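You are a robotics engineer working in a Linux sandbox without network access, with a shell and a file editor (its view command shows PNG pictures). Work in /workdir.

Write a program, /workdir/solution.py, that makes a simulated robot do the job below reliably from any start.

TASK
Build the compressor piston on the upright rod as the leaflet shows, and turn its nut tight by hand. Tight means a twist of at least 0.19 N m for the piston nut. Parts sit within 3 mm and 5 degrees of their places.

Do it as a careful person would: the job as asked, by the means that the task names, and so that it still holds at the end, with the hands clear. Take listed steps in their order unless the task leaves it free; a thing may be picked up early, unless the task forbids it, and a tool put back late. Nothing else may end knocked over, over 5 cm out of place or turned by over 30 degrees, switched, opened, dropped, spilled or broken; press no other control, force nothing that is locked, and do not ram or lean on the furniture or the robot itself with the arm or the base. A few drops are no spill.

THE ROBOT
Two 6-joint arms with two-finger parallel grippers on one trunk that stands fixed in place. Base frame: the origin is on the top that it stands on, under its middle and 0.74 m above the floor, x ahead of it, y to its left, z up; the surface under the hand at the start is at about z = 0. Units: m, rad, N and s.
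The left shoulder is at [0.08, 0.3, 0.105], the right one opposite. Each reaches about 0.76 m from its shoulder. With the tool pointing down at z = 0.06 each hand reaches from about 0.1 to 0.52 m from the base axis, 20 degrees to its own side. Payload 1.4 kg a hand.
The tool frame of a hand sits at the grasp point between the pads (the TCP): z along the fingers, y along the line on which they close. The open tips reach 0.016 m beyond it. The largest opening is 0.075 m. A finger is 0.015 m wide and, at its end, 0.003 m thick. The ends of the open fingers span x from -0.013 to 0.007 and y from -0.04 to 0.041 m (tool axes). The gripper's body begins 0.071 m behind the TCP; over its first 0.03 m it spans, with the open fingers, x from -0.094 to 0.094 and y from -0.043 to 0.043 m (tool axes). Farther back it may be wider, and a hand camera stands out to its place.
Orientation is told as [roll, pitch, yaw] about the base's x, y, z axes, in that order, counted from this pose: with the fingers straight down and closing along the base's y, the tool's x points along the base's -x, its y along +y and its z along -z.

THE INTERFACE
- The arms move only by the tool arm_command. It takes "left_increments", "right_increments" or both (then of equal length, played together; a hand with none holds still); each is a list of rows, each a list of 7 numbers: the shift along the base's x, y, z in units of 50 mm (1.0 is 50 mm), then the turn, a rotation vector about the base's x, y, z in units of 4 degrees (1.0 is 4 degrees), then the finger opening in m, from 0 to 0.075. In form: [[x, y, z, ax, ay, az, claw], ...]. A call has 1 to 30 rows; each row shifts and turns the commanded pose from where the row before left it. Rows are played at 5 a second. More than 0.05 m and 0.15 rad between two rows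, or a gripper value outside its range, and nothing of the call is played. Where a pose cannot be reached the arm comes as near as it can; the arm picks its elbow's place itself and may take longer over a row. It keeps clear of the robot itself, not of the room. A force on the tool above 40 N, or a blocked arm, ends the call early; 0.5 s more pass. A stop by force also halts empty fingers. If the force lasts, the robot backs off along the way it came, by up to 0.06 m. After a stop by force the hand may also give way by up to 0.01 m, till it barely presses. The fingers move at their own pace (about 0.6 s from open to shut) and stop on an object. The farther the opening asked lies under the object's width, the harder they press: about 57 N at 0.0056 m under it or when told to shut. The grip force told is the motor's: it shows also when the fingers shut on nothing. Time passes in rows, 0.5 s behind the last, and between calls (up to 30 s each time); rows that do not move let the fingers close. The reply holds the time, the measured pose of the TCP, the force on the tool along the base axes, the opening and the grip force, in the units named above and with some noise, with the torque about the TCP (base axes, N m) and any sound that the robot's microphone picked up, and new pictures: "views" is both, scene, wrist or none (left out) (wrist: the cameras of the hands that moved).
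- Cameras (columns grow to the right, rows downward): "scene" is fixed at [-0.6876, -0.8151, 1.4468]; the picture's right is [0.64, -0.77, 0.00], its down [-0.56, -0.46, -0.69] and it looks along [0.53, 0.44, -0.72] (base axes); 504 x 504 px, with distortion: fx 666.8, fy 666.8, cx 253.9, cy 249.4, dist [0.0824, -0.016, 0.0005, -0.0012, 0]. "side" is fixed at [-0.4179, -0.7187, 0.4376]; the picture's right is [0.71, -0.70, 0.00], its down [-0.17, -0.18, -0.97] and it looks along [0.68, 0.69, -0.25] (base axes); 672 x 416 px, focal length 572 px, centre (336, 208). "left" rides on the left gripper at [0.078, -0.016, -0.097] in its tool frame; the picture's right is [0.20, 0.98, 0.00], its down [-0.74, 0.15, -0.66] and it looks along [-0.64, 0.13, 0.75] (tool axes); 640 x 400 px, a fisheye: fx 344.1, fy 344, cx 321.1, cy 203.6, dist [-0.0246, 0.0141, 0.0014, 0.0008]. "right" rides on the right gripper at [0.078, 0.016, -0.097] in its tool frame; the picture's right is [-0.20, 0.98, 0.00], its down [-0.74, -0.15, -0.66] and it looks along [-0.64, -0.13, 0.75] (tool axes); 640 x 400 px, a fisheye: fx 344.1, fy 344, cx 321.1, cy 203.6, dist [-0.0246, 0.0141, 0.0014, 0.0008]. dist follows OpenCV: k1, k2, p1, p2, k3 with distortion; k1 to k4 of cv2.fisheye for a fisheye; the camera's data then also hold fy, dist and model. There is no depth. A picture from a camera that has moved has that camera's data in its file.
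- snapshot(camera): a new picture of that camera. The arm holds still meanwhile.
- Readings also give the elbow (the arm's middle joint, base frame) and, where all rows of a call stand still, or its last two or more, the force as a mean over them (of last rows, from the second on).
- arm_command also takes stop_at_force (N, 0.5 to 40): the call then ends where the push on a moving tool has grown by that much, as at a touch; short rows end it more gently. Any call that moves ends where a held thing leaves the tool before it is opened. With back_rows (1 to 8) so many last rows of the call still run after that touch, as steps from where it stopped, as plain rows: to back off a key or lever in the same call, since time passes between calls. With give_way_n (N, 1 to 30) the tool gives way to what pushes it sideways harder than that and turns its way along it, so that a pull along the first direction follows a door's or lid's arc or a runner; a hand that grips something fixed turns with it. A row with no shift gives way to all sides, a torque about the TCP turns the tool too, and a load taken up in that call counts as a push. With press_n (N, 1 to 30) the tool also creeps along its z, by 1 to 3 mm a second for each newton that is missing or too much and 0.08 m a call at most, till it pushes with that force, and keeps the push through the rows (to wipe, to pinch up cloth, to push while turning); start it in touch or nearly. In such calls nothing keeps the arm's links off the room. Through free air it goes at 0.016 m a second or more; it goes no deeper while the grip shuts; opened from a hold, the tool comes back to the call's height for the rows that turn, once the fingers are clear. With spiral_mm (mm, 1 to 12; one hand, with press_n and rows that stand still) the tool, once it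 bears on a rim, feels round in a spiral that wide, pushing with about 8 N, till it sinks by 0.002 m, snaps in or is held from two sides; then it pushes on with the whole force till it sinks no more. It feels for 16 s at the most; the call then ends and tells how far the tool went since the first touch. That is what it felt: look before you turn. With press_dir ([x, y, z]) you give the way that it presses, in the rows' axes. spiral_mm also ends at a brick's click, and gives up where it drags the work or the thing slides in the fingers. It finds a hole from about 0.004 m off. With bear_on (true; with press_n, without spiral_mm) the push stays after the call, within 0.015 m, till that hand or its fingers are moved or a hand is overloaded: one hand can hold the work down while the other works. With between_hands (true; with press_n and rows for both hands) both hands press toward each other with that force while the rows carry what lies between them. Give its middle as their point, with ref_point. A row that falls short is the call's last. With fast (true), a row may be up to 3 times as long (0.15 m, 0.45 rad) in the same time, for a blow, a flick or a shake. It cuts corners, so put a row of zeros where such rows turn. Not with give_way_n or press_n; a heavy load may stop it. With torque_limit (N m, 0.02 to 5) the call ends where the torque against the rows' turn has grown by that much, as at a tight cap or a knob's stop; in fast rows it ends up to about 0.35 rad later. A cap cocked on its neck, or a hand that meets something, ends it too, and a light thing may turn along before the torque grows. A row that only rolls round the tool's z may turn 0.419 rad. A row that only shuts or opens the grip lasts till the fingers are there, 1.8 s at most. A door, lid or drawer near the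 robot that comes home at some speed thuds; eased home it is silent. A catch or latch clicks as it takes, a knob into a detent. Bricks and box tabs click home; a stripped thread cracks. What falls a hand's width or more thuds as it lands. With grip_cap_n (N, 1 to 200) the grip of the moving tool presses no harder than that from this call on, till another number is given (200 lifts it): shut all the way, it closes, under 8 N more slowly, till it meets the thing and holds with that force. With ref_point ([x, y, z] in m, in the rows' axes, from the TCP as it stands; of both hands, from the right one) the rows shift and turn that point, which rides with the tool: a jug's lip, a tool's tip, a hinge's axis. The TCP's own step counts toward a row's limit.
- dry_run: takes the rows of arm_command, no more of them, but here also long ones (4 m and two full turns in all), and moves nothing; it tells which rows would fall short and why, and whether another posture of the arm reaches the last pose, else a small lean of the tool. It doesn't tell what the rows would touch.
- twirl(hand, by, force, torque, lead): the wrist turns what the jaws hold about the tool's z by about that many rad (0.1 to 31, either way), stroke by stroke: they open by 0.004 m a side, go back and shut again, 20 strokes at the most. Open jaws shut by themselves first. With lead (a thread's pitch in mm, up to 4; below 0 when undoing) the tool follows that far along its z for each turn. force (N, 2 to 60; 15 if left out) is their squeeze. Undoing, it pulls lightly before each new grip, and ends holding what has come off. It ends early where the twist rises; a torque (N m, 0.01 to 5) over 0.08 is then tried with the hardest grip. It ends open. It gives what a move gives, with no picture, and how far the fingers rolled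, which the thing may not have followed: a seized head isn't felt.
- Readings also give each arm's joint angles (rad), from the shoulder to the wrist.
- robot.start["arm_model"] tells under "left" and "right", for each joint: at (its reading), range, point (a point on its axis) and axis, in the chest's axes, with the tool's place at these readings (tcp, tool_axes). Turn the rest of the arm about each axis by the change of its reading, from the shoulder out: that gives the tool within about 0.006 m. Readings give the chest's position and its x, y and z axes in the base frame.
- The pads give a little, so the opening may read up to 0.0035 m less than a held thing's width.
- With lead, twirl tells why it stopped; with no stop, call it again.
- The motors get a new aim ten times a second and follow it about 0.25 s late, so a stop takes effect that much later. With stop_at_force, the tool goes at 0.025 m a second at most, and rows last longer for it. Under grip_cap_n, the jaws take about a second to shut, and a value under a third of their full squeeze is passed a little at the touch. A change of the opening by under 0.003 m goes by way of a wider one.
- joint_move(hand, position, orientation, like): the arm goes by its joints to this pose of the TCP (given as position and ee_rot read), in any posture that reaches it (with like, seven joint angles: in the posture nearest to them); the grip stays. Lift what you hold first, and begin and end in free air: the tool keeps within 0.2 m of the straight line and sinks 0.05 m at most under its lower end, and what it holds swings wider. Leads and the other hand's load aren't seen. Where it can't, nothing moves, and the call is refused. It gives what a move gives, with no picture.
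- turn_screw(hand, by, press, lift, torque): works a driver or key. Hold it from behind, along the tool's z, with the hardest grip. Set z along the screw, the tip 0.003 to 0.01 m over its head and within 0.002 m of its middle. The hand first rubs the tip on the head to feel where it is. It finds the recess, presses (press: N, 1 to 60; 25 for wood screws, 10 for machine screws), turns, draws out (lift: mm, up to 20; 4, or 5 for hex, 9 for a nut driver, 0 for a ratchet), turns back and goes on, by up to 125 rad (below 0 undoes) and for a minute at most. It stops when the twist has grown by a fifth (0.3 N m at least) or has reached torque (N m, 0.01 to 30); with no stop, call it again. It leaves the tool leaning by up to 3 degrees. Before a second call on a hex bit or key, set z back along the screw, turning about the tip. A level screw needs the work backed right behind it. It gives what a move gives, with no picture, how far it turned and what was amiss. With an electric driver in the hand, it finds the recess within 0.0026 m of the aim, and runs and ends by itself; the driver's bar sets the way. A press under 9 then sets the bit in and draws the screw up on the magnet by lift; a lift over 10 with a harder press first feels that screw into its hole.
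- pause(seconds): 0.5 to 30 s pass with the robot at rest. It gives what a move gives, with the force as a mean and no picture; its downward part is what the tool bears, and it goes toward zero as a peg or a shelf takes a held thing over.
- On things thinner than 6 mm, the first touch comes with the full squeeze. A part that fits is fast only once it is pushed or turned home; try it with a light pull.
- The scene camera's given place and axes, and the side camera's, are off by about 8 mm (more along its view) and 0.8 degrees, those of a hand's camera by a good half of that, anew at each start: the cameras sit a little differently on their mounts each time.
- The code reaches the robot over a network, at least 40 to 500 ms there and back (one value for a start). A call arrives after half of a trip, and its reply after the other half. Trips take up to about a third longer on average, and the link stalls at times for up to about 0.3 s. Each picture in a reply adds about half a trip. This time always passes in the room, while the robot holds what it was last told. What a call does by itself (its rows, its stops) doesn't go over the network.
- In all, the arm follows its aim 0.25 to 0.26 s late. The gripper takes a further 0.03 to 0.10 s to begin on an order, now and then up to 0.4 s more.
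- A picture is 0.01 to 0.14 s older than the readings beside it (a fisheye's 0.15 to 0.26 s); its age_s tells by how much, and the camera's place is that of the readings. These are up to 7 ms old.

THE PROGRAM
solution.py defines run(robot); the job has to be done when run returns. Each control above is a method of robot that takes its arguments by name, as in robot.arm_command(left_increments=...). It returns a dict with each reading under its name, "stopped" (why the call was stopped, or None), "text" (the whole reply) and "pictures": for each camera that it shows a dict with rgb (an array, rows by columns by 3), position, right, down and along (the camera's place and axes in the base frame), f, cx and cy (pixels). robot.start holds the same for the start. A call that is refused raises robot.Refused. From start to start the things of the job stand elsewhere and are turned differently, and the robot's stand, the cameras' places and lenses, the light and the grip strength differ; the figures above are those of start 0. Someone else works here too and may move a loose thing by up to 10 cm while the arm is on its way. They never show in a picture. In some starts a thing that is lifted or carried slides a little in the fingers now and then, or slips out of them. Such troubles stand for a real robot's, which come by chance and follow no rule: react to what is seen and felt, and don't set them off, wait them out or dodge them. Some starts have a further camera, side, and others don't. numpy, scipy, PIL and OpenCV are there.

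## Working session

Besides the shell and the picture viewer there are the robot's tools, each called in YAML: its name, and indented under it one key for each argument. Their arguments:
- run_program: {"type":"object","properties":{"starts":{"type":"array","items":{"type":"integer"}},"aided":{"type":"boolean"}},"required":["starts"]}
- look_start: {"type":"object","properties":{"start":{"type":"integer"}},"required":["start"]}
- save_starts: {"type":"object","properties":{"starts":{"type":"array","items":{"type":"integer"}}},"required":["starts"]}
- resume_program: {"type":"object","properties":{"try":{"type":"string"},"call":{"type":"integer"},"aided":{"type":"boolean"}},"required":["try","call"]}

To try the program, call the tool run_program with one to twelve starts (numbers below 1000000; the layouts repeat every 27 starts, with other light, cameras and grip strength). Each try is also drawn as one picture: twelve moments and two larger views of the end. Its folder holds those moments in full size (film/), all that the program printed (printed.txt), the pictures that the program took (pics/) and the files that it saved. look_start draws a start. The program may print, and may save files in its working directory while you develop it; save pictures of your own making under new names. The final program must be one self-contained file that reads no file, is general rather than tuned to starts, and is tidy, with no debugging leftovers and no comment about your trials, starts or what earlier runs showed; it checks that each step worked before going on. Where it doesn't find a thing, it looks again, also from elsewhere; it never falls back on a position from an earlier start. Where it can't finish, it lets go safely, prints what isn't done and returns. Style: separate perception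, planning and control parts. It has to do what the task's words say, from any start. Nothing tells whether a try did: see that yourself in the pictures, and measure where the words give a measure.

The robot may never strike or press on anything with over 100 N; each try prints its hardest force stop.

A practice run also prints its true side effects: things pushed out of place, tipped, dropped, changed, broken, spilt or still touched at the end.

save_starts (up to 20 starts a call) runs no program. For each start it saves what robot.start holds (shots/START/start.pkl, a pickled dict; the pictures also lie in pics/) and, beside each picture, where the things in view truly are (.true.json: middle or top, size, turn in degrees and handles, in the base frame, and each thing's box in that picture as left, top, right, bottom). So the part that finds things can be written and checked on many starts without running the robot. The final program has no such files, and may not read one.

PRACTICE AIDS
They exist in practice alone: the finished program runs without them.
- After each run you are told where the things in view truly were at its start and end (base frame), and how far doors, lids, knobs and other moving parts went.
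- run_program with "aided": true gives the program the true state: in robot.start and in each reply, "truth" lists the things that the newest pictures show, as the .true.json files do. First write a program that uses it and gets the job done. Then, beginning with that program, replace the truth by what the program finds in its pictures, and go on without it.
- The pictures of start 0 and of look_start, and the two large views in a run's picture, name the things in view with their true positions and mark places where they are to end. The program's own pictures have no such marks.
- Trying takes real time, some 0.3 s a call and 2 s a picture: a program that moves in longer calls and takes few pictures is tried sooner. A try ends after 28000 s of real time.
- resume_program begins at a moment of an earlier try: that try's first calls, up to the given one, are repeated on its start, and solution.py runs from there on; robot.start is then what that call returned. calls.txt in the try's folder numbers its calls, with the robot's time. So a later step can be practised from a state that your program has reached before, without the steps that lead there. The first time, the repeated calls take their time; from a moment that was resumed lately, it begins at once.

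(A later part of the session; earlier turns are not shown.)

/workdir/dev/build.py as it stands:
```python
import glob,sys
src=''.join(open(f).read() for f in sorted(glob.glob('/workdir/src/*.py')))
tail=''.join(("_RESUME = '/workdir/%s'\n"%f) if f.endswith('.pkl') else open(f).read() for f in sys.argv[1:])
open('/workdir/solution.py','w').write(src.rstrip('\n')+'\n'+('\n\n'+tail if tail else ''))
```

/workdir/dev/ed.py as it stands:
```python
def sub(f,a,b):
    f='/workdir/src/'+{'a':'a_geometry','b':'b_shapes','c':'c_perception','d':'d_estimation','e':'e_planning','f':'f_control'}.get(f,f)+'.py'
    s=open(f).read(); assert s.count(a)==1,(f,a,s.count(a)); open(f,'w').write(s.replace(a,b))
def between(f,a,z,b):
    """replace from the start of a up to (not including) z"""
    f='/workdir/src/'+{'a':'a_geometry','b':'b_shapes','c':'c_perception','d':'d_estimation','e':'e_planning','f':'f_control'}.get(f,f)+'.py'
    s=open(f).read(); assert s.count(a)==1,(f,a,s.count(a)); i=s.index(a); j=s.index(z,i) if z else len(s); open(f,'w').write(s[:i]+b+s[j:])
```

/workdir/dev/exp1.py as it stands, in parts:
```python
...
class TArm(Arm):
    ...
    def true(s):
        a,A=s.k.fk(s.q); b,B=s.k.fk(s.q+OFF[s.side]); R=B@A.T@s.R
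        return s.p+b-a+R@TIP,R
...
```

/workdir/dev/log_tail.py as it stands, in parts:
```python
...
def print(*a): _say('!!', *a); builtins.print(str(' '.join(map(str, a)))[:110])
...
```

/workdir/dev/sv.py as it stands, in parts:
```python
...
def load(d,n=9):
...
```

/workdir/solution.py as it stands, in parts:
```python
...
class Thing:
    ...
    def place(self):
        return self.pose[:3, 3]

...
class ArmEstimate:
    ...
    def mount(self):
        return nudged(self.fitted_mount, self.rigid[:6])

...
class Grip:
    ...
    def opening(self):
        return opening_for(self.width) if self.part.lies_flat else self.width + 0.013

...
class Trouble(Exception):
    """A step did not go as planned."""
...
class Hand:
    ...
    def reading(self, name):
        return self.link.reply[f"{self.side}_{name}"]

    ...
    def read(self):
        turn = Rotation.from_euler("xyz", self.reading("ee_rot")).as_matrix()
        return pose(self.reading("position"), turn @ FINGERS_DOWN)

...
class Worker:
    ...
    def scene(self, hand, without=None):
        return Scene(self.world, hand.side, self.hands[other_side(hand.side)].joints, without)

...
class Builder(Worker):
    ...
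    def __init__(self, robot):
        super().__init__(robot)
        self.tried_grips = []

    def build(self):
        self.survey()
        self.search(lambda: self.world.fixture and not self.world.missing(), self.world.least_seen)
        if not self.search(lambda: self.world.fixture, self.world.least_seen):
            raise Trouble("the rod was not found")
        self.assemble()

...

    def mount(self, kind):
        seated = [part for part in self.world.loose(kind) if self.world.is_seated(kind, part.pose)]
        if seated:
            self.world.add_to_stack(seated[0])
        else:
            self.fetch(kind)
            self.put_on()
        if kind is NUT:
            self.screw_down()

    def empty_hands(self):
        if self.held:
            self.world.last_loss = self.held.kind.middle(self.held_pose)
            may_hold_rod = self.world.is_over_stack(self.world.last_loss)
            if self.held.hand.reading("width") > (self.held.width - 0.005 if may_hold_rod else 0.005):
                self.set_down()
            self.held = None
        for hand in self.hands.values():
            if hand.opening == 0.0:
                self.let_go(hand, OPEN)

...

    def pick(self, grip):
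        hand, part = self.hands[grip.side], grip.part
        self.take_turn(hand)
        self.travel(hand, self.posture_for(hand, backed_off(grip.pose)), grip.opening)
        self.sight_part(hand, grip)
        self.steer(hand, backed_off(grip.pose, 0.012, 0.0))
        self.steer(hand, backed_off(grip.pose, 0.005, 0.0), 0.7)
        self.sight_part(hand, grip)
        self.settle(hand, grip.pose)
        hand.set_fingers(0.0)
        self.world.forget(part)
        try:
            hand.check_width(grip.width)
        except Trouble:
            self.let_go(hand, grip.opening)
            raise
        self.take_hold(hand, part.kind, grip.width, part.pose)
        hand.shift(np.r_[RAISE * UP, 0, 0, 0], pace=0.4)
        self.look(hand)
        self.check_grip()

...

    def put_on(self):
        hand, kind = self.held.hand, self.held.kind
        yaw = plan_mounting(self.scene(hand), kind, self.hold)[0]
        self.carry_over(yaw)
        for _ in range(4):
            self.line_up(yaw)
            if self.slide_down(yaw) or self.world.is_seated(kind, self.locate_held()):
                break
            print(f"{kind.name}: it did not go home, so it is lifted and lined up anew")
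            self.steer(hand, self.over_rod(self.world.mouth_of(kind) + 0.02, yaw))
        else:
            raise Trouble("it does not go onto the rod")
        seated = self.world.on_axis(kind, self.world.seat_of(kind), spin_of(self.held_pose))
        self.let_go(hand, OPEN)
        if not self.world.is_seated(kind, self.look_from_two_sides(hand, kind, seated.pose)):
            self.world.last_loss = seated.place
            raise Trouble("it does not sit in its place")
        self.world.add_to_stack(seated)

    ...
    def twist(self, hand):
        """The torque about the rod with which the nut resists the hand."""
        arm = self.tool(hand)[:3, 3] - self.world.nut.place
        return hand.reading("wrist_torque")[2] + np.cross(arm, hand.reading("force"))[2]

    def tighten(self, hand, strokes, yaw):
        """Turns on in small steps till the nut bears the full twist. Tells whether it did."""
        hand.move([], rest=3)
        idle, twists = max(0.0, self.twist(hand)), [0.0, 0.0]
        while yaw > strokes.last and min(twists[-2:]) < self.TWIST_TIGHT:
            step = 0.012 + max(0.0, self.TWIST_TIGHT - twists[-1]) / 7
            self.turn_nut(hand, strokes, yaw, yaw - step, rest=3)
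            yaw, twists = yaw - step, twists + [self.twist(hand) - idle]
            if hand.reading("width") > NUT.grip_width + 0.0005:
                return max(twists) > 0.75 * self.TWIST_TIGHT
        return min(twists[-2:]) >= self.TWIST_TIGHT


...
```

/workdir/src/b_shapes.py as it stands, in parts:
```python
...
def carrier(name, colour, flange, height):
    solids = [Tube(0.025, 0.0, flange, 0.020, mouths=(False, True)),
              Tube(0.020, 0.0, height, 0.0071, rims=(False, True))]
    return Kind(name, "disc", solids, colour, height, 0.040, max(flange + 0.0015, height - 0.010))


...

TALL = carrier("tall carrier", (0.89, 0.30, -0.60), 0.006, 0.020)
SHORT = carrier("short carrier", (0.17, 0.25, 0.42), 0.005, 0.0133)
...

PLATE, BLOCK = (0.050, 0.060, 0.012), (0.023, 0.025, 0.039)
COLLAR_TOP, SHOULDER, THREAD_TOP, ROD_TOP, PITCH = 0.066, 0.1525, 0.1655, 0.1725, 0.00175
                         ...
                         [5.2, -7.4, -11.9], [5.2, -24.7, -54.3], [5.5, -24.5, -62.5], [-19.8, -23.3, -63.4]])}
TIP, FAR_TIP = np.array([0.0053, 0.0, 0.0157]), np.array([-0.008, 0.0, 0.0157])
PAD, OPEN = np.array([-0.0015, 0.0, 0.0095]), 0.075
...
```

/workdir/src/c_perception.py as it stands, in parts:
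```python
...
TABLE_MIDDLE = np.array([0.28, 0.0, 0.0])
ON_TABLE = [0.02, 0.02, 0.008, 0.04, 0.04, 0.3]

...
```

```bash
cd /workdir; cat > dev/tidy3.py <<'E'
from ed import *
sub('b','''TALL = carrier("tall''','''# The parts, and the order in which the leaflet puts them on the rod.
TALL = carrier("tall''')
sub('b','''PLATE, BLOCK = (0.050''','''# The fixture: half sizes and top of its plate and its block, heights along the rod, and the thread's pitch.
PLATE, BLOCK = (0.050''')
sub('b','''TIP, FAR_TIP = np.array(''','''
# The two corners of a fingertip and the middle of its pad in the tool frame, and the largest opening.
TIP, FAR_TIP = np.array(''')
sub('c','''ON_TABLE = [0.02, 0.02, 0.008, 0.04, 0.04, 0.3]''','''ON_TABLE = [0.02, 0.02, 0.008, 0.04, 0.04, 0.3]  # how far a first guess of a pose on the table may be off''')
sub('f','''    def build(self):
''','''    def build(self):
        """Does the whole job, or raises Trouble."""
''')
sub('f','''    def mount(self, kind):
''','''    def mount(self, kind):
        """Gets a part of this kind into its place on the rod, unless one has fallen there already."""
''')
sub('f','''    def empty_hands(self):
''','''    def empty_hands(self):
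        """After a trouble: sets down what is still held, and opens both hands."""
''')
sub('f','''    def pick(self, grip):
''','''    def pick(self, grip):
        """Closes in on a part by sight, grips and lifts it, and checks that it came along."""
''')
sub('f','''    def put_on(self):
''','''    def put_on(self):
        """Threads the held part onto the rod, lets go, and checks by sight that it sits in its place."""
''')
s=open('/workdir/src/b_shapes.py').read().rstrip('\n')+'\n'; open('/workdir/src/b_shapes.py','w').write(s)
s=open('/workdir/src/c_perception.py').read().lstrip('\n'); open('/workdir/src/c_perception.py','w').write('\n\n'+s)
E
PYTHONPATH=dev:$PYTHONPATH python dev/tidy3.py; python dev/build.py; python -c "import solution"; awk 'length>120 {print FNR":"length": "$0}' solution.py; grep -nE "open\(|pickle|truth|import " solution.py; grep -n -B4 -A3 "^# Perception" solution.py; tail -16 solution.py
export OMP_NUM_THREADS=1; cat > dev/t44.py <<'E'
import pickle,cv2,numpy as np,glob
ims=[]
for s in (0,2,3,5,7,9,11,12,14,16,17,19):
    st=pickle.load(open('shots/%d/start.pkl'%s,'rb')); import json
    f=glob.glob('shots/%d/pics/*scene.true.json'%s)[0]; t=json.load(open(f)); t=t if isinstance(t,list) else next(v for v in t.values() if isinstance(v,list))
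    b=[x for x in t if x['name']=='leaflet'][0]['box']; im=st['pictures']['scene']['rgb'][max(0,int(b[1])):int(b[3]),max(0,int(b[0])):int(b[2]),::-1]
    ims.append(cv2.resize(np.ascontiguousarray(im),(360,400),interpolation=cv2.INTER_CUBIC))
cv2.imwrite('dev/t.png',np.vstack([np.hstack(ims[i:i+4]) for i in (0,4,8)]))
E
python dev/t44.py
```

```text
7:from dataclasses import dataclass, replace
8:from functools import partial
10:import cv2
11:import numpy as np
12:from scipy.sparse.csgraph import dijkstra
13:from scipy.spatial.transform import Rotation
346-    return [(points + [0, sign * opening / 2, 0]) * [1, SIDES[side], 1] for sign, points in FINGER_OUTLINES.items()]
347-
348-
349-# =============================================================================================
350:# Perception
351-# =============================================================================================
352-
353-class Lens:
            yaw, twists = yaw - step, twists + [self.twist(hand) - idle]
            if hand.reading("width") > NUT.grip_width + 0.0005:
                return max(twists) > 0.75 * self.TWIST_TIGHT
        return min(twists[-2:]) >= self.TWIST_TIGHT


def run(robot):
    builder = Builder(robot)
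    try:
        builder.build()
        print("The piston is built, and its nut is tight.")
    except Exception as trouble:
        left = builder.world.needed if builder.world else LEAFLET_ORDER
        print(f"Not done, as {trouble}. Still to be mounted or tightened: {', '.join(kind.name for kind in left)}")
    if builder.world:
        builder.withdraw()
```

View /workdir/dev/t.png

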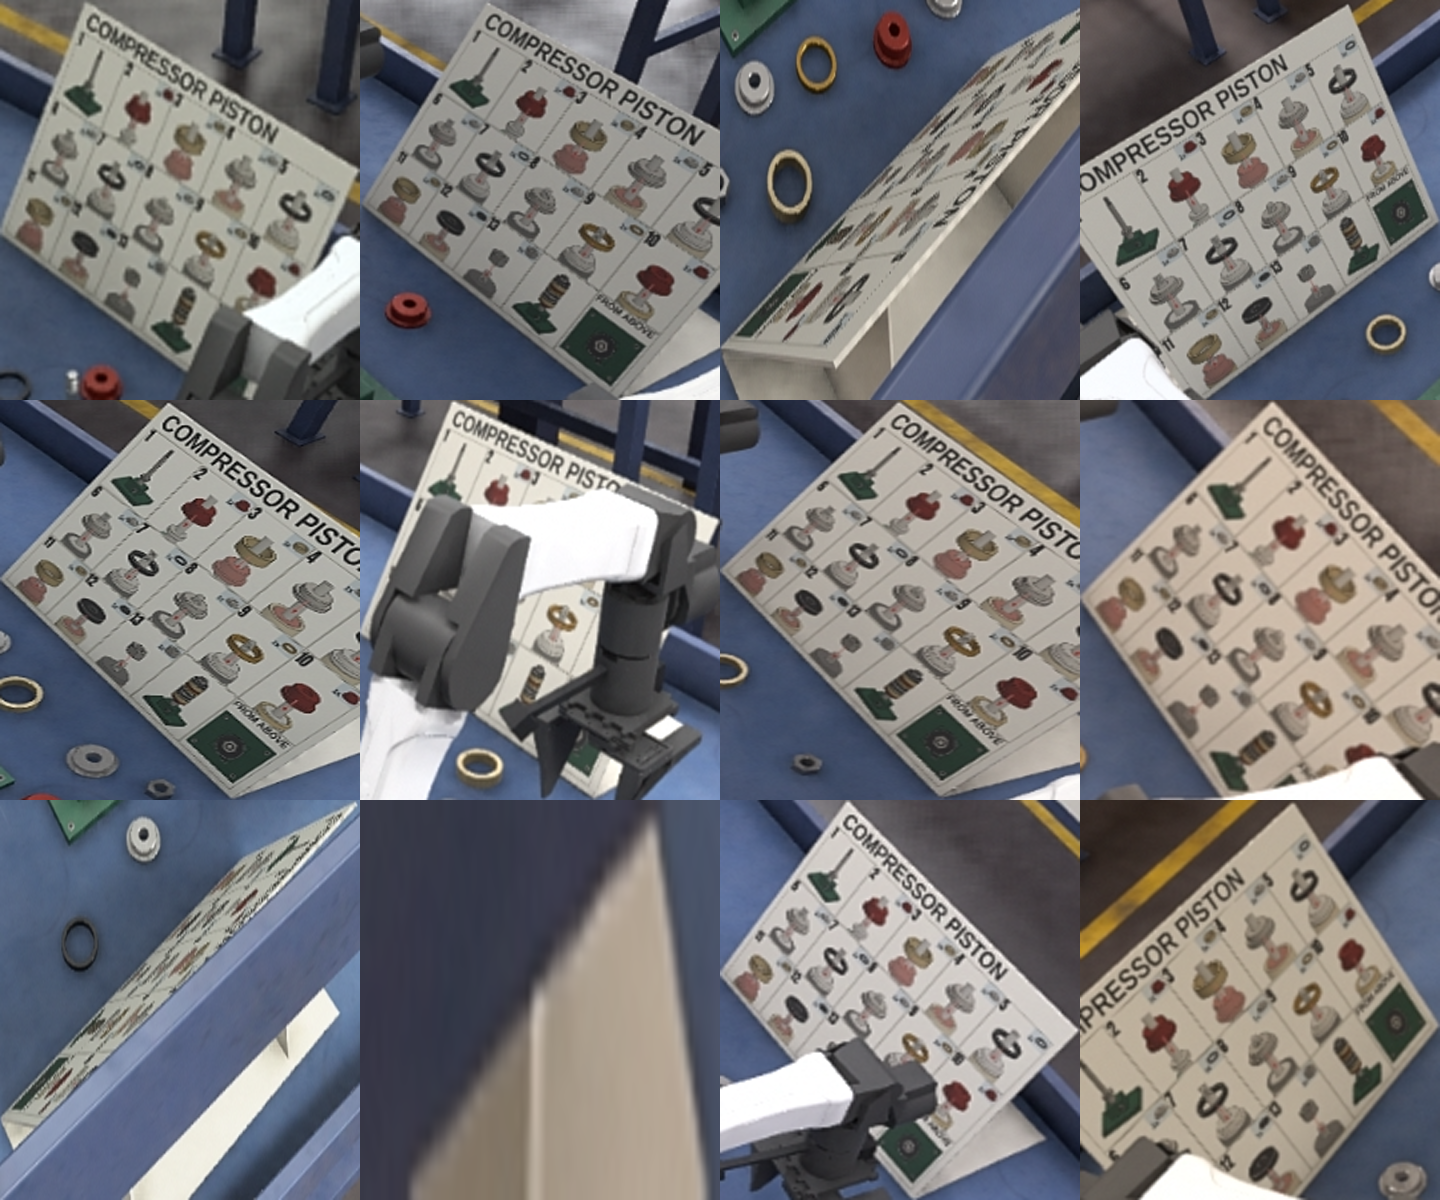

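```bash
cd /workdir; cat > dev/tidy4.py <<'E'
from ed import *
sub('f','''        self.tried_grips = []
''','''        self.tried_grips, self.twist_borne = [], 0.0
''')
sub('f','''                return max(twists) > 0.75 * self.TWIST_TIGHT
        return min(twists[-2:]) >= self.TWIST_TIGHT
''','''                self.twist_borne = max(twists)
                return self.twist_borne > 0.75 * self.TWIST_TIGHT
        self.twist_borne = min(twists[-2:])
        return self.twist_borne >= self.TWIST_TIGHT
''')
sub('f','''        """Turns on in small steps till the nut bears the full twist. Tells whether it did."""
''','''        """Turns on in small steps till the nut bears the full twist or pries the jaws apart. Tells whether it is tight.

        The twist that is asked lies well above the least that will do, as joint friction shows in the reading.
        """
''')
sub('f','''        print("The piston is built, and its nut is tight.")
''','''        print(f"The piston is built, and its nut is tight: it bore a twist of {builder.twist_borne:.2f} N m.")
''')
E
PYTHONPATH=dev:$PYTHONPATH python dev/tidy4.py; python dev/build.py; python -c "import solution"; awk 'length>120 {print FNR":"length": "$0}' solution.py; grep -cE "_say|_LOG|inject" solution.py; md5sum solution.py; cp solution.py dev/final_candidate.py; cp -r src dev/src_final
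```

```text
0
bd4dc85757ea604f1e90734347003fd8  solution.py
```

run_program:
  starts: [1360,2712,4064,5415,6753,20,21,22,23,24,25,26]

```text
start 1360: the program ran to its end; ended at 1012 s after 466 calls; force stops 0; side effects: none; picture: runs/028_start1360/film.png
truly, at the start (base frame, m): tall carrier middle [0.314, 0.12, 0.01], turned 121.0 degrees; rider band middle [0.567, -0.252, 0.007], turned 150.0 degrees; short carrier middle [0.461, -0.019, 0.007], turned 81.0 degrees; sealing ring middle [0.261, 0.33, 0.004], turned -140.0 degrees; short carrier middle [0.438, -0.134, 0.007], turned 154.0 degrees; sealing ring middle [0.32, -0.157, 0.004], turned -161.0 degrees; short carrier middle [0.364, -0.264, 0.007], turned 75.0 degrees; breaker ring middle [0.15, 0.133, 0.004], turned 131.0 degrees; tall carrier middle [0.225, -0.148, 0.01], turned -164.0 degrees; rider band middle [0.446, 0.065, 0.007], turned 94.0 degrees; end plate middle [0.159, 0.039, 0.005], turned 85.0 degrees; piston nut middle [0.324, -0.09, 0.007], turned -156.0 degrees; leaflet middle [0.641, 0.017, 0.133], turned -91.0 degrees
truly, at the end (base frame, m): tall carrier middle [0.335, 0.0, 0.136], turned 105.0 degrees; rider band middle [0.335, 0.001, 0.079], turned 179.0 degrees; short carrier middle [0.335, 0.0, 0.119], turned 90.0 degrees; sealing ring middle [0.336, -0.001, 0.109], turned 139.0 degrees; short carrier middle [0.335, 0.0, 0.106], turned 176.0 degrees; sealing ring middle [0.336, 0.0, 0.095], turned -150.0 degrees; short carrier middle [0.335, 0.0, 0.093], turned 114.0 degrees; breaker ring middle [0.336, 0.0, 0.122], turned 96.0 degrees; tall carrier middle [0.335, 0.0, 0.076], turned -142.0 degrees; rider band middle [0.335, -0.001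, 0.139], turned 74.0 degrees; end plate middle [0.335, 0.0, 0.151], turned 103.0 degrees; piston nut middle [0.335, 0.0, 0.162], turned 137.0 degrees
The piston is built, and its nut is tight: it bore a twist of 0.39 N m.

start 2712: the program ran to its end; ended at 1069 s after 457 calls; force stops 0; side effects: none; picture: runs/028_start2712/film.png
truly, at the start (base frame, m): tall carrier middle [0.155, 0.057, 0.01], turned 3.0 degrees; rider band middle [0.249, -0.086, 0.007], turned 176.0 degrees; short carrier middle [0.229, -0.212, 0.007], turned 90.0 degrees; sealing ring middle [-0.001, 0.115, 0.004], turned 16.0 degrees; short carrier middle [0.375, 0.321, 0.007], turned 90.0 degrees; sealing ring middle [0.335, 0.182, 0.004], turned 49.0 degrees; short carrier middle [0.356, -0.106, 0.007], turned 35.0 degrees; breaker ring middle [0.4, 0.03, 0.004], turned 10.0 degrees; tall carrier middle [0.365, -0.251, 0.01], turned 17.0 degrees; rider band middle [0.208, 0.35, 0.007], turned -154.0 degrees; end plate middle [0.426, 0.172, 0.005], turned -168.0 degrees; piston nut middle [0.495, -0.225, 0.007], turned -77.0 degrees; leaflet middle [0.615, 0.022, 0.133], turned -92.0 degrees
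truly, at the end (base frame, m): tall carrier middle [0.285, 0.05, 0.136], turned -22.0 degrees; rider band middle [0.285, 0.051, 0.079], turned -176.0 degrees; short carrier middle [0.285, 0.05, 0.106], turned 111.0 degrees; sealing ring middle [0.285, 0.049, 0.109], turned 40.0 degrees; short carrier middle [0.285, 0.05, 0.093], turned 35.0 degrees; sealing ring middle [0.285, 0.05, 0.095], turned 22.0 degrees; short carrier middle [0.285, 0.05, 0.119], turned 37.0 degrees; breaker ring middle [0.285, 0.05, 0.122], turned 7.0 degrees; tall carrier middle [0.285, 0.05, 0.076], turned 28.0 degrees; rider band middle [0.285, 0.05, 0.139], turned -169.0 degrees; end plate middle [0.285, 0.05, 0.151], turned 160.0 degrees; piston nut middle [0.285, 0.05, 0.162], turned -32.0 degrees
tall carrier: the left arm's move ended early: stopped in row 3 (left hand): the held thing left the tool; the commanded pose is now the measured one
The piston is built, and its nut is tight: it bore a twist of 0.41 N m.

start 4064: the program ran to its end; ended at 952 s after 440 calls; force stops 0; side effects: none; picture: runs/028_start4064/film.png
truly, at the start (base frame, m): tall carrier middle [0.158, -0.007, 0.01], turned -3.0 degrees; rider band middle [0.201, -0.116, 0.007], turned -55.0 degrees; short carrier middle [0.442, 0.086, 0.007], turned -113.0 degrees; sealing ring middle [0.181, 0.242, 0.004], turned 59.0 degrees; short carrier middle [0.454, 0.405, 0.007], turned 107.0 degrees; sealing ring middle [0.484, -0.053, 0.004], turned -121.0 degrees; short carrier middle [0.327, -0.187, 0.007], turned -32.0 degrees; breaker ring middle [0.331, 0.325, 0.004], turned -51.0 degrees; tall carrier middle [0.35, 0.218, 0.01], turned 129.0 degrees; rider band middle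 [0.239, 0.007, 0.007], turned 86.0 degrees; end plate middle [0.456, 0.266, 0.005], turned 75.0 degrees; piston nut middle [0.472, -0.251, 0.007], turned 82.0 degrees; leaflet middle [0.648, -0.01, 0.133], turned -87.0 degrees
truly, at the end (base frame, m): tall carrier middle [0.335, 0.05, 0.076], turned 26.0 degrees; rider band middle [0.336, 0.05, 0.079], turned -26.0 degrees; short carrier middle [0.335, 0.05, 0.119], turned -118.0 degrees; sealing ring middle [0.336, 0.05, 0.109], turned -3.0 degrees; short carrier middle [0.335, 0.05, 0.106], turned 48.0 degrees; sealing ring middle [0.336, 0.05, 0.095], turned -102.0 degrees; short carrier middle [0.335, 0.05, 0.093], turned -14.0 degrees; breaker ring middle [0.335, 0.049, 0.122], turned -103.0 degrees; tall carrier middle [0.335, 0.05, 0.136], turned 97.0 degrees; rider band middle [0.336, 0.05, 0.139], turned 97.0 degrees; end plate middle [0.335, 0.05, 0.151], turned 32.0 degrees; piston nut middle [0.335, 0.05, 0.162], turned 76.0 degrees
piston nut: it does not sit in its place
The piston is built, and its nut is tight: it bore a twist of 0.39 N m.

start 5415: the program ran to its end; ended at 1011 s after 464 calls; force stops 0; side effects: none; picture: runs/028_start5415/film.png
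truly, at the start (base frame, m): tall carrier middle [0.226, 0.176, 0.01], turned -174.0 degrees; rider band middle [0.466, -0.23, 0.007], turned 168.0 degrees; short carrier middle [0.333, 0.13, 0.007], turned 16.0 degrees; sealing ring middle [0.152, 0.03, 0.004], turned -41.0 degrees; short carrier middle [0.496, 0.143, 0.007], turned 24.0 degrees; sealing ring middle [0.338, -0.387, 0.004], turned -170.0 degrees; short carrier middle [0.244, -0.139, 0.007], turned -178.0 degrees; breaker ring middle [0.455, 0.226, 0.004], turned -86.0 degrees; tall carrier middle [0.326, -0.19, 0.01], turned -90.0 degrees; rider band middle [0.466, 0.043, 0.007], turned -127.0 degrees; end plate middle [0.31, 0.23, 0.005], turned -145.0 degrees; piston nut middle [0.495, -0.346, 0.007], turned -154.0 degrees; leaflet middle [0.669, -0.033, 0.133], turned -88.0 degrees
truly, at the end (base frame, m): tall carrier middle [0.335, -0.05, 0.136], turned 153.0 degrees; rider band middle [0.335, -0.049, 0.079], turned -161.0 degrees; short carrier middle [0.335, -0.05, 0.106], turned -2.0 degrees; sealing ring middle [0.336, -0.051, 0.095], turned -22.0 degrees; short carrier middle [0.335, -0.05, 0.119], turned -12.0 degrees; sealing ring middle [0.335, -0.049, 0.109], turned -122.0 degrees; short carrier middle [0.335, -0.05, 0.093], turned -164.0 degrees; breaker ring middle [0.335, -0.051, 0.122], turned -132.0 degrees; tall carrier middle [0.335, -0.05, 0.076], turned -72.0 degrees; rider band middle [0.335, -0.049, 0.139], turned -106.0 degrees; end plate middle [0.335, -0.05, 0.151], turned 173.0 degrees; piston nut middle [0.335, -0.05, 0.162], turned -110.0 degrees
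sealing ring: it is no longer where it was
The piston is built, and its nut is tight: it bore a twist of 0.38 N m.

start 6753: the program ran to its end; ended at 908 s after 454 calls; force stops 0; side effects: none; picture: runs/028_start6753/film.png
truly, at the start (base frame, m): tall carrier middle [0.418, 0.278, 0.01], turned -89.0 degrees; rider band middle [0.522, -0.074, 0.007], turned 97.0 degrees; short carrier middle [0.224, 0.062, 0.007], turned -53.0 degrees; sealing ring middle [0.289, -0.129, 0.004], turned -100.0 degrees; short carrier middle [0.499, 0.216, 0.007], turned 46.0 degrees; sealing ring middle [0.167, 0.145, 0.004], turned 5.0 degrees; short carrier middle [0.426, -0.055, 0.007], turned 156.0 degrees; breaker ring middle [0.455, 0.024, 0.004], turned -84.0 degrees; tall carrier middle [0.495, 0.122, 0.01], turned 18.0 degrees; rider band middle [0.373, -0.234, 0.007], turned -131.0 degrees; end plate middle [0.309, 0.306, 0.005], turned 174.0 degrees; piston nut middle [0.474, -0.142, 0.007], turned 5.0 degrees; leaflet middle [0.672, 0.004, 0.133], turned -91.0 degrees
truly, at the end (base frame, m): tall carrier middle [0.335, 0.0, 0.136], turned -138.0 degrees; rider band middle [0.335, 0.001, 0.079], turned 117.0 degrees; short carrier middle [0.335, 0.0, 0.106], turned -48.0 degrees; sealing ring middle [0.336, 0.0, 0.095], turned -87.0 degrees; short carrier middle [0.335, 0.0, 0.093], turned 8.0 degrees; sealing ring middle [0.335, 0.001, 0.109], turned -26.0 degrees; short carrier middle [0.335, 0.0, 0.119], turned 165.0 degrees; breaker ring middle [0.335, 0.0, 0.122], turned -100.0 degrees; tall carrier middle [0.335, 0.0, 0.076], turned -9.0 degrees; rider band middle [0.335, 0.001, 0.139], turned -100.0 degrees; end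 plate middle [0.335, 0.0, 0.151], turned 119.0 degrees; piston nut middle [0.335, 0.0, 0.162], turned 15.0 degrees
rider band: it has to be taken in another way
The piston is built, and its nut is tight: it bore a twist of 0.38 N m.

start 20: the program ran to its end; ended at 984 s after 478 calls; force stops 0; side effects: none; picture: runs/028_start20/film.png
truly, at the start (base frame, m): tall carrier middle [0.191, -0.047, 0.01], turned 100.0 degrees; rider band middle [0.297, -0.246, 0.007], turned -53.0 degrees; short carrier middle [0.259, 0.036, 0.007], turned 38.0 degrees; sealing ring middle [0.209, -0.221, 0.004], turned 164.0 degrees; short carrier middle [0.436, 0.099, 0.007], turned 29.0 degrees; sealing ring middle [0.395, -0.245, 0.004], turned -164.0 degrees; short carrier middle [0.48, -0.214, 0.007], turned -154.0 degrees; breaker ring middle [0.37, 0.188, 0.004], turned 82.0 degrees; tall carrier middle [0.323, -0.44, 0.01], turned 87.0 degrees; rider band middle [0.485, -0.076, 0.007], turned 20.0 degrees; end plate middle [0.115, 0.127, 0.005], turned 169.0 degrees; piston nut middle [0.396, -0.307, 0.007], turned 173.0 degrees; leaflet middle [0.658, -0.094, 0.133], turned -90.0 degrees
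truly, at the end (base frame, m): tall carrier middle [0.335, -0.1, 0.136], turned 100.0 degrees; rider band middle [0.336, -0.1, 0.079], turned -43.0 degrees; short carrier middle [0.335, -0.1, 0.093], turned 34.0 degrees; sealing ring middle [0.335, -0.101, 0.095], turned 170.0 degrees; short carrier middle [0.335, -0.1, 0.119], turned 14.0 degrees; sealing ring middle [0.335, -0.099, 0.109], turned -163.0 degrees; short carrier middle [0.335, -0.1, 0.106], turned -134.0 degrees; breaker ring middle [0.335, -0.101, 0.122], turned 42.0 degrees; tall carrier middle [0.335, -0.1, 0.076], turned 150.0 degrees; rider band middle [0.336, -0.1, 0.139], turned 12.0 degrees; end plate middle [0.335, -0.1, 0.151], turned 106.0 degrees; piston nut middle [0.335, -0.1, 0.162], turned -178.0 degrees
tall carrier: the right arm's move ended early: stopped in row 1 (right hand): the held thing left the tool; the commanded pose is now the measured one
tall carrier: the left arm's move ended early: stopped in row 8 (left hand): the held thing left the tool; the commanded pose is now the measured one
The piston is built, and its nut is tight: it bore a twist of 0.42 N m.

start 21: the program ran to its end; ended at 985 s after 466 calls; force stops 0; side effects: none; picture: runs/028_start21/film.png
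truly, at the start (base frame, m): tall carrier middle [0.298, 0.25, 0.01], turned 11.0 degrees; rider band middle [0.344, -0.135, 0.007], turned 12.0 degrees; short carrier middle [0.448, -0.04, 0.007], turned -21.0 degrees; sealing ring middle [0.242, 0.062, 0.004], turned 70.0 degrees; short carrier middle [0.245, -0.128, 0.007], turned -23.0 degrees; sealing ring middle [0.28, -0.312, 0.004], turned -167.0 degrees; short carrier middle [0.158, -0.219, 0.007], turned -179.0 degrees; breaker ring middle [0.443, -0.136, 0.004], turned 66.0 degrees; tall carrier middle [0.466, 0.135, 0.01], turned 179.0 degrees; rider band middle [0.259, 0.145, 0.007], turned 116.0 degrees; end plate middle [0.346, 0.164, 0.005], turned 126.0 degrees; piston nut middle [0.418, -0.245, 0.007], turned -2.0 degrees; leaflet middle [0.658, -0.054, 0.133], turned -90.0 degrees
truly, at the end (base frame, m): tall carrier middle [0.335, 0.0, 0.076], turned 0.0 degrees; rider band middle [0.335, 0.001, 0.079], turned 26.0 degrees; short carrier middle [0.335, 0.0, 0.106], turned -13.0 degrees; sealing ring middle [0.336, 0.0, 0.108], turned 70.0 degrees; short carrier middle [0.335, 0.0, 0.093], turned -9.0 degrees; sealing ring middle [0.336, 0.0, 0.095], turned -149.0 degrees; short carrier middle [0.335, 0.0, 0.119], turned -120.0 degrees; breaker ring middle [0.336, 0.001, 0.122], turned 83.0 degrees; tall carrier middle [0.335, 0.0, 0.136], turned 145.0 degrees; rider band middle [0.335, -0.001, 0.139], turned 99.0 degrees; end plate middle [0.335, 0.0, 0.151], turned 95.0 degrees; piston nut middle [0.335, 0.0, 0.162], turned 3.0 degrees
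short carrier: the left arm's move ended early: left hand out of reach, approached as far as the arm can: row 1 (row 1: the arm would meet the robot's body; short by 0.006 m and 0.0 rad)
The piston is built, and its nut is tight: it bore a twist of 0.36 N m.

start 22: the program ran to its end; ended at 948 s after 454 calls; force stops 0; side effects: none; picture: runs/028_start22/film.png
truly, at the start (base frame, m): tall carrier middle [0.197, -0.022, 0.01], turned 150.0 degrees; rider band middle [0.36, -0.424, 0.007], turned -141.0 degrees; short carrier middle [0.503, -0.288, 0.007], turned -128.0 degrees; sealing ring middle [0.301, 0.069, 0.004], turned 26.0 degrees; short carrier middle [0.456, -0.042, 0.007], turned 60.0 degrees; sealing ring middle [0.18, -0.123, 0.004], turned -87.0 degrees; short carrier middle [0.259, -0.306, 0.007], turned -136.0 degrees; breaker ring middle [0.476, 0.096, 0.004], turned 9.0 degrees; tall carrier middle [0.396, -0.254, 0.01], turned 178.0 degrees; rider band middle [0.468, -0.146, 0.007], turned -93.0 degrees; end plate middle [0.39, 0.047, 0.005], turned -51.0 degrees; piston nut middle [0.333, -0.269, 0.007], turned 63.0 degrees; leaflet middle [0.659, -0.148, 0.133], turned -91.0 degrees
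truly, at the end (base frame, m): tall carrier middle [0.335, -0.1, 0.076], turned 121.0 degrees; rider band middle [0.335, -0.099, 0.079], turned -82.0 degrees; short carrier middle [0.335, -0.1, 0.106], turned -94.0 degrees; sealing ring middle [0.335, -0.101, 0.095], turned 13.0 degrees; short carrier middle [0.335, -0.1, 0.119], turned 94.0 degrees; sealing ring middle [0.335, -0.099, 0.109], turned -88.0 degrees; short carrier middle [0.335, -0.1, 0.093], turned -123.0 degrees; breaker ring middle [0.335, -0.1, 0.122], turned -2.0 degrees; tall carrier middle [0.335, -0.1, 0.136], turned -157.0 degrees; rider band middle [0.336, -0.1, 0.139], turned -81.0 degrees; end plate middle [0.335, -0.1, 0.151], turned -66.0 degrees; piston nut middle [0.335, -0.1, 0.162], turned 68.0 degrees
The piston is built, and its nut is tight: it bore a twist of 0.39 N m.

start 23: the program ran to its end; ended at 1079 s after 491 calls; force stops 0; side effects: none; picture: runs/028_start23/film.png
truly, at the start (base frame, m): tall carrier middle [0.505, 0.253, 0.01], turned -36.0 degrees; rider band middle [0.443, -0.033, 0.007], turned -155.0 degrees; short carrier middle [0.278, -0.133, 0.007], turned 57.0 degrees; sealing ring middle [0.137, 0.11, 0.004], turned -77.0 degrees; short carrier middle [0.403, 0.173, 0.007], turned -167.0 degrees; sealing ring middle [0.303, 0.114, 0.004], turned -8.0 degrees; short carrier middle [0.362, -0.276, 0.007], turned 89.0 degrees; breaker ring middle [0.453, 0.067, 0.004], turned 173.0 degrees; tall carrier middle [0.467, -0.288, 0.01], turned 132.0 degrees; rider band middle [0.34, 0.348, 0.007], turned -105.0 degrees; end plate middle [0.429, -0.134, 0.005], turned -161.0 degrees; piston nut middle [0.353, -0.138, 0.007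], turned -23.0 degrees; leaflet middle [0.667, -0.07, 0.133], turned -87.0 degrees
truly, at the end (base frame, m): tall carrier middle [0.335, 0.0, 0.076], turned -85.0 degrees; rider band middle [0.336, 0.0, 0.139], turned -165.0 degrees; short carrier middle [0.335, 0.0, 0.106], turned 63.0 degrees; sealing ring middle [0.335, -0.001, 0.108], turned -126.0 degrees; short carrier middle [0.335, 0.0, 0.093], turned 159.0 degrees; sealing ring middle [0.335, 0.0, 0.095], turned -24.0 degrees; short carrier middle [0.335, 0.0, 0.119], turned 123.0 degrees; breaker ring middle [0.336, -0.001, 0.122], turned 145.0 degrees; tall carrier middle [0.335, 0.0, 0.136], turned 167.0 degrees; rider band middle [0.336, 0.0, 0.079], turned -170.0 degrees; end plate middle [0.335, 0.0, 0.151], turned -151.0 degrees; piston nut middle [0.335, 0.0, 0.162], turned -60.0 degrees
sealing ring: the right arm's move ended early: stopped in row 11 (right hand): the held thing left the tool; the commanded pose is now the measured one
The piston is built, and its nut is tight: it bore a twist of 0.37 N m.

start 24: the program ran to its end; ended at 980 s after 454 calls; force stops 0; side effects: none; picture: runs/028_start24/film.png
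truly, at the start (base frame, m): tall carrier middle [0.155, 0.034, 0.01], turned -76.0 degrees; rider band middle [0.396, 0.05, 0.007], turned 16.0 degrees; short carrier middle [0.43, -0.083, 0.007], turned 56.0 degrees; sealing ring middle [0.286, 0.179, 0.004], turned 126.0 degrees; short carrier middle [0.438, 0.377, 0.007], turned 159.0 degrees; sealing ring middle [0.143, -0.106, 0.004], turned -25.0 degrees; short carrier middle [0.413, -0.216, 0.007], turned 76.0 degrees; breaker ring middle [0.074, 0.076, 0.004], turned 104.0 degrees; tall carrier middle [0.276, -0.119, 0.01], turned -65.0 degrees; rider band middle [0.388, 0.198, 0.007], turned 172.0 degrees; end plate middle [0.317, 0.274, 0.005], turned -176.0 degrees; piston nut middle [0.26, -0.048, 0.007], turned 55.0 degrees; leaflet middle [0.617, 0.048, 0.133], turned -89.0 degrees
truly, at the end (base frame, m): tall carrier middle [0.285, 0.05, 0.076], turned -58.0 degrees; rider band middle [0.285, 0.05, 0.139], turned 28.0 degrees; short carrier middle [0.285, 0.05, 0.106], turned 46.0 degrees; sealing ring middle [0.285, 0.05, 0.108], turned 99.0 degrees; short carrier middle [0.285, 0.05, 0.093], turned 93.0 degrees; sealing ring middle [0.285, 0.049, 0.095], turned 0.0 degrees; short carrier middle [0.285, 0.05, 0.119], turned 112.0 degrees; breaker ring middle [0.286, 0.05, 0.122], turned 168.0 degrees; tall carrier middle [0.285, 0.05, 0.136], turned -60.0 degrees; rider band middle [0.285, 0.049, 0.079], turned 136.0 degrees; end plate middle [0.285, 0.05, 0.151], turned 130.0 degrees; piston nut middle [0.285, 0.05, 0.162], turned 12.0 degrees
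The piston is built, and its nut is tight: it bore a twist of 0.37 N m.

start 25: the program ran to its end; ended at 920 s after 446 calls; force stops 0; side effects: none; picture: runs/028_start25/film.png
truly, at the start (base frame, m): tall carrier middle [0.489, 0.067, 0.01], turned 71.0 degrees; rider band middle [0.319, -0.201, 0.007], turned -126.0 degrees; short carrier middle [0.311, 0.155, 0.007], turned -97.0 degrees; sealing ring middle [0.222, 0.095, 0.004], turned -146.0 degrees; short carrier middle [0.406, -0.13, 0.007], turned 166.0 degrees; sealing ring middle [0.232, -0.097, 0.004], turned -78.0 degrees; short carrier middle [0.506, -0.063, 0.007], turned 137.0 degrees; breaker ring middle [0.326, 0.347, 0.004], turned -57.0 degrees; tall carrier middle [0.136, -0.129, 0.01], turned -91.0 degrees; rider band middle [0.163, 0.192, 0.007], turned -107.0 degrees; end plate middle [0.386, 0.22, 0.005], turned -2.0 degrees; piston nut middle [0.428, -0.196, 0.007], turned -23.0 degrees; leaflet middle [0.669, -0.043, 0.133], turned -87.0 degrees
truly, at the end (base frame, m): tall carrier middle [0.335, 0.0, 0.136], turned 63.0 degrees; rider band middle [0.335, 0.001, 0.079], turned -100.0 degrees; short carrier middle [0.335, 0.0, 0.106], turned -114.0 degrees; sealing ring middle [0.335, -0.001, 0.109], turned -145.0 degrees; short carrier middle [0.335, 0.0, 0.093], turned -174.0 degrees; sealing ring middle [0.336, -0.001, 0.095], turned -60.0 degrees; short carrier middle [0.335, 0.0, 0.119], turned 154.0 degrees; breaker ring middle [0.335, 0.0, 0.122], turned -116.0 degrees; tall carrier middle [0.335, 0.0, 0.076], turned -61.0 degrees; rider band middle [0.335, 0.0, 0.139], turned -141.0 degrees; end plate middle [0.335, 0.0, 0.151],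 turned -40.0 degrees; piston nut middle [0.335, 0.0, 0.162], turned -43.0 degrees
The piston is built, and its nut is tight: it bore a twist of 0.38 N m.

start 26: the program ran to its end; ended at 915 s after 456 calls; force stops 0; side effects: none; picture: runs/028_start26/film.png
truly, at the start (base frame, m): tall carrier middle [0.478, 0.072, 0.01], turned 168.0 degrees; rider band middle [0.427, -0.214, 0.007], turned 111.0 degrees; short carrier middle [0.529, -0.142, 0.007], turned -131.0 degrees; sealing ring middle [0.262, 0.3, 0.004], turned 158.0 degrees; short carrier middle [0.207, 0.178, 0.007], turned 65.0 degrees; sealing ring middle [0.516, -0.041, 0.004], turned -142.0 degrees; short carrier middle [0.306, -0.198, 0.007], turned 106.0 degrees; breaker ring middle [0.45, 0.214, 0.004], turned -23.0 degrees; tall carrier middle [0.301, 0.168, 0.01], turned -57.0 degrees; rider band middle [0.234, -0.049, 0.007], turned -12.0 degrees; end plate middle [0.142, 0.052, 0.005], turned -44.0 degrees; piston nut middle [0.307, -0.336, 0.007], turned -27.0 degrees; leaflet middle [0.684, 0.04, 0.133], turned -90.0 degrees
truly, at the end (base frame, m): tall carrier middle [0.335, 0.0, 0.076], turned 149.0 degrees; rider band middle [0.335, 0.001, 0.139], turned 142.0 degrees; short carrier middle [0.335, 0.0, 0.119], turned -105.0 degrees; sealing ring middle [0.335, 0.0, 0.109], turned 85.0 degrees; short carrier middle [0.335, 0.0, 0.106], turned 38.0 degrees; sealing ring middle [0.336, 0.0, 0.095], turned -125.0 degrees; short carrier middle [0.335, 0.0, 0.093], turned 120.0 degrees; breaker ring middle [0.336, 0.0, 0.122], turned -61.0 degrees; tall carrier middle [0.335, 0.0, 0.136], turned -75.0 degrees; rider band middle [0.336, 0.0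, 0.079], turned -20.0 degrees; end plate middle [0.335, 0.0, 0.151], turned -24.0 degrees; piston nut middle [0.335, 0.0, 0.162], turned 19.0 degrees
The piston is built, and its nut is tight: it bore a twist of 0.36 N m.
```

```bash
cd /workdir && md5sum solution.py && wc -l solution.py && python3 -m py_compile solution.py && echo compiled && ls runs | tail -15 && ls runs/028_start20 runs/028_start23
```

```text
bd4dc85757ea604f1e90734347003fd8  solution.py
2501 solution.py
compiled
026_start54005
026_start81006
027_start54005
028_start1360
028_start20
028_start21
028_start22
028_start23
028_start24
028_start25
028_start26
028_start2712
028_start4064
028_start5415
028_start6753
runs/028_start20:
calls.txt
film
film.png
pics
printed.txt
solution.py

runs/028_start23:
calls.txt
film
film.png
pics
printed.txt
solution.py
```

View /workdir/runs/028_start20/film.png

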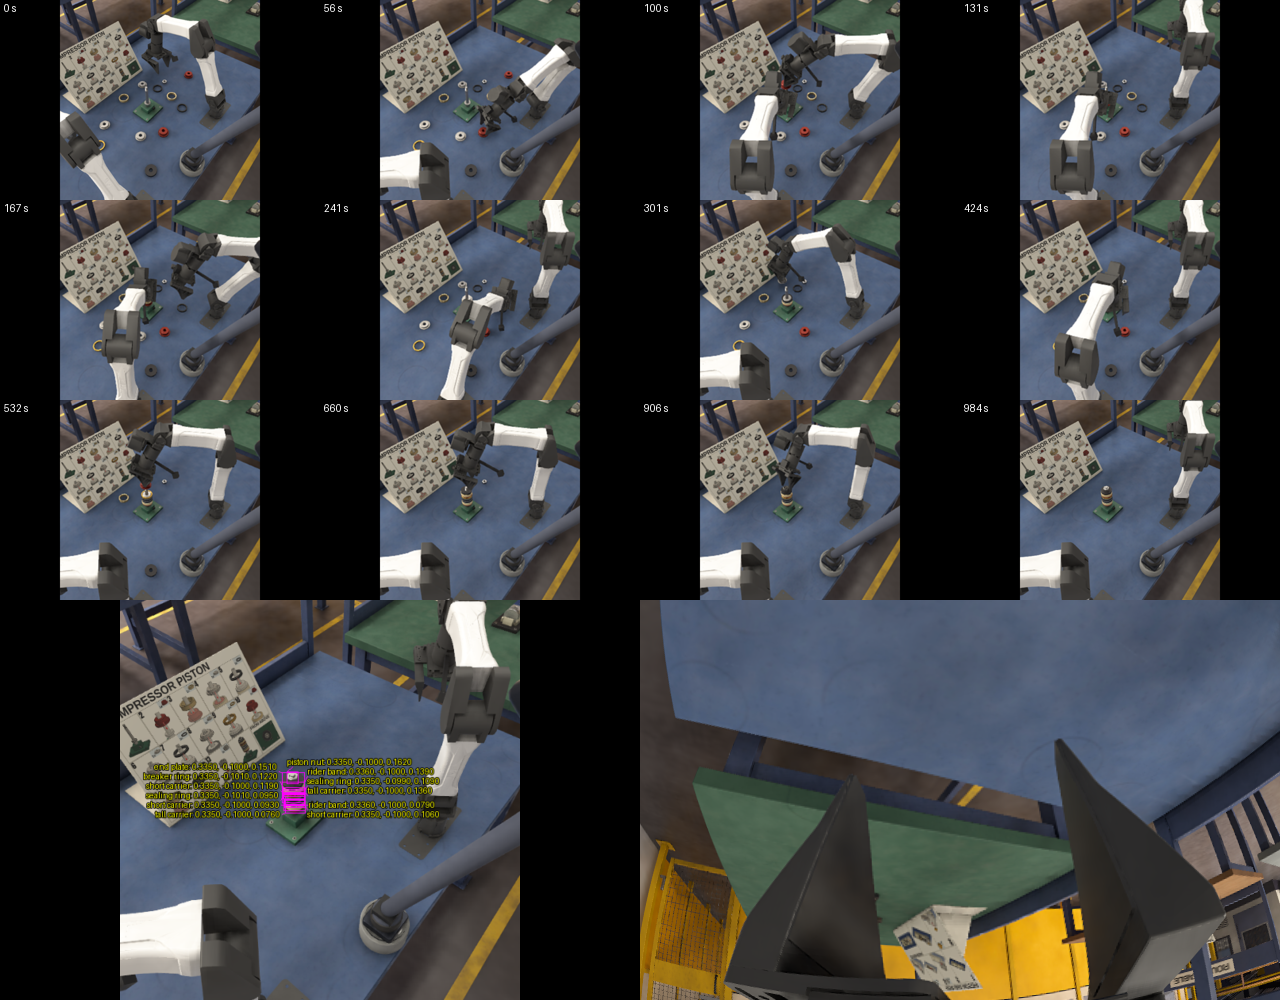

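```bash
cd /workdir && for d in runs/028_*; do echo "== $d $(md5sum < $d/solution.py | cut -c1-8)"; cat $d/printed.txt | cut -c1-170 | head -30; done
```

```text
== runs/028_start1360 bd4dc857
The piston is built, and its nut is tight: it bore a twist of 0.39 N m.
== runs/028_start20 bd4dc857
tall carrier: the right arm's move ended early: stopped in row 1 (right hand): the held thing left the tool; the commanded pose is now the measured one
tall carrier: the left arm's move ended early: stopped in row 8 (left hand): the held thing left the tool; the commanded pose is now the measured one
The piston is built, and its nut is tight: it bore a twist of 0.42 N m.
== runs/028_start21 bd4dc857
short carrier: the left arm's move ended early: left hand out of reach, approached as far as the arm can: row 1 (row 1: the arm would meet the robot's body; short by 0.00
The piston is built, and its nut is tight: it bore a twist of 0.36 N m.
== runs/028_start22 bd4dc857
The piston is built, and its nut is tight: it bore a twist of 0.39 N m.
== runs/028_start23 bd4dc857
sealing ring: the right arm's move ended early: stopped in row 11 (right hand): the held thing left the tool; the commanded pose is now the measured one
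The piston is built, and its nut is tight: it bore a twist of 0.37 N m.
== runs/028_start24 bd4dc857
The piston is built, and its nut is tight: it bore a twist of 0.37 N m.
== runs/028_start25 bd4dc857
The piston is built, and its nut is tight: it bore a twist of 0.38 N m.
== runs/028_start26 bd4dc857
The piston is built, and its nut is tight: it bore a twist of 0.36 N m.
== runs/028_start2712 bd4dc857
tall carrier: the left arm's move ended early: stopped in row 3 (left hand): the held thing left the tool; the commanded pose is now the measured one
The piston is built, and its nut is tight: it bore a twist of 0.41 N m.
== runs/028_start4064 bd4dc857
piston nut: it does not sit in its place
The piston is built, and its nut is tight: it bore a twist of 0.39 N m.
== runs/028_start5415 bd4dc857
sealing ring: it is no longer where it was
The piston is built, and its nut is tight: it bore a twist of 0.38 N m.
== runs/028_start6753 bd4dc857
rider band: it has to be taken in another way
The piston is built, and its nut is tight: it bore a twist of 0.38 N m.
```

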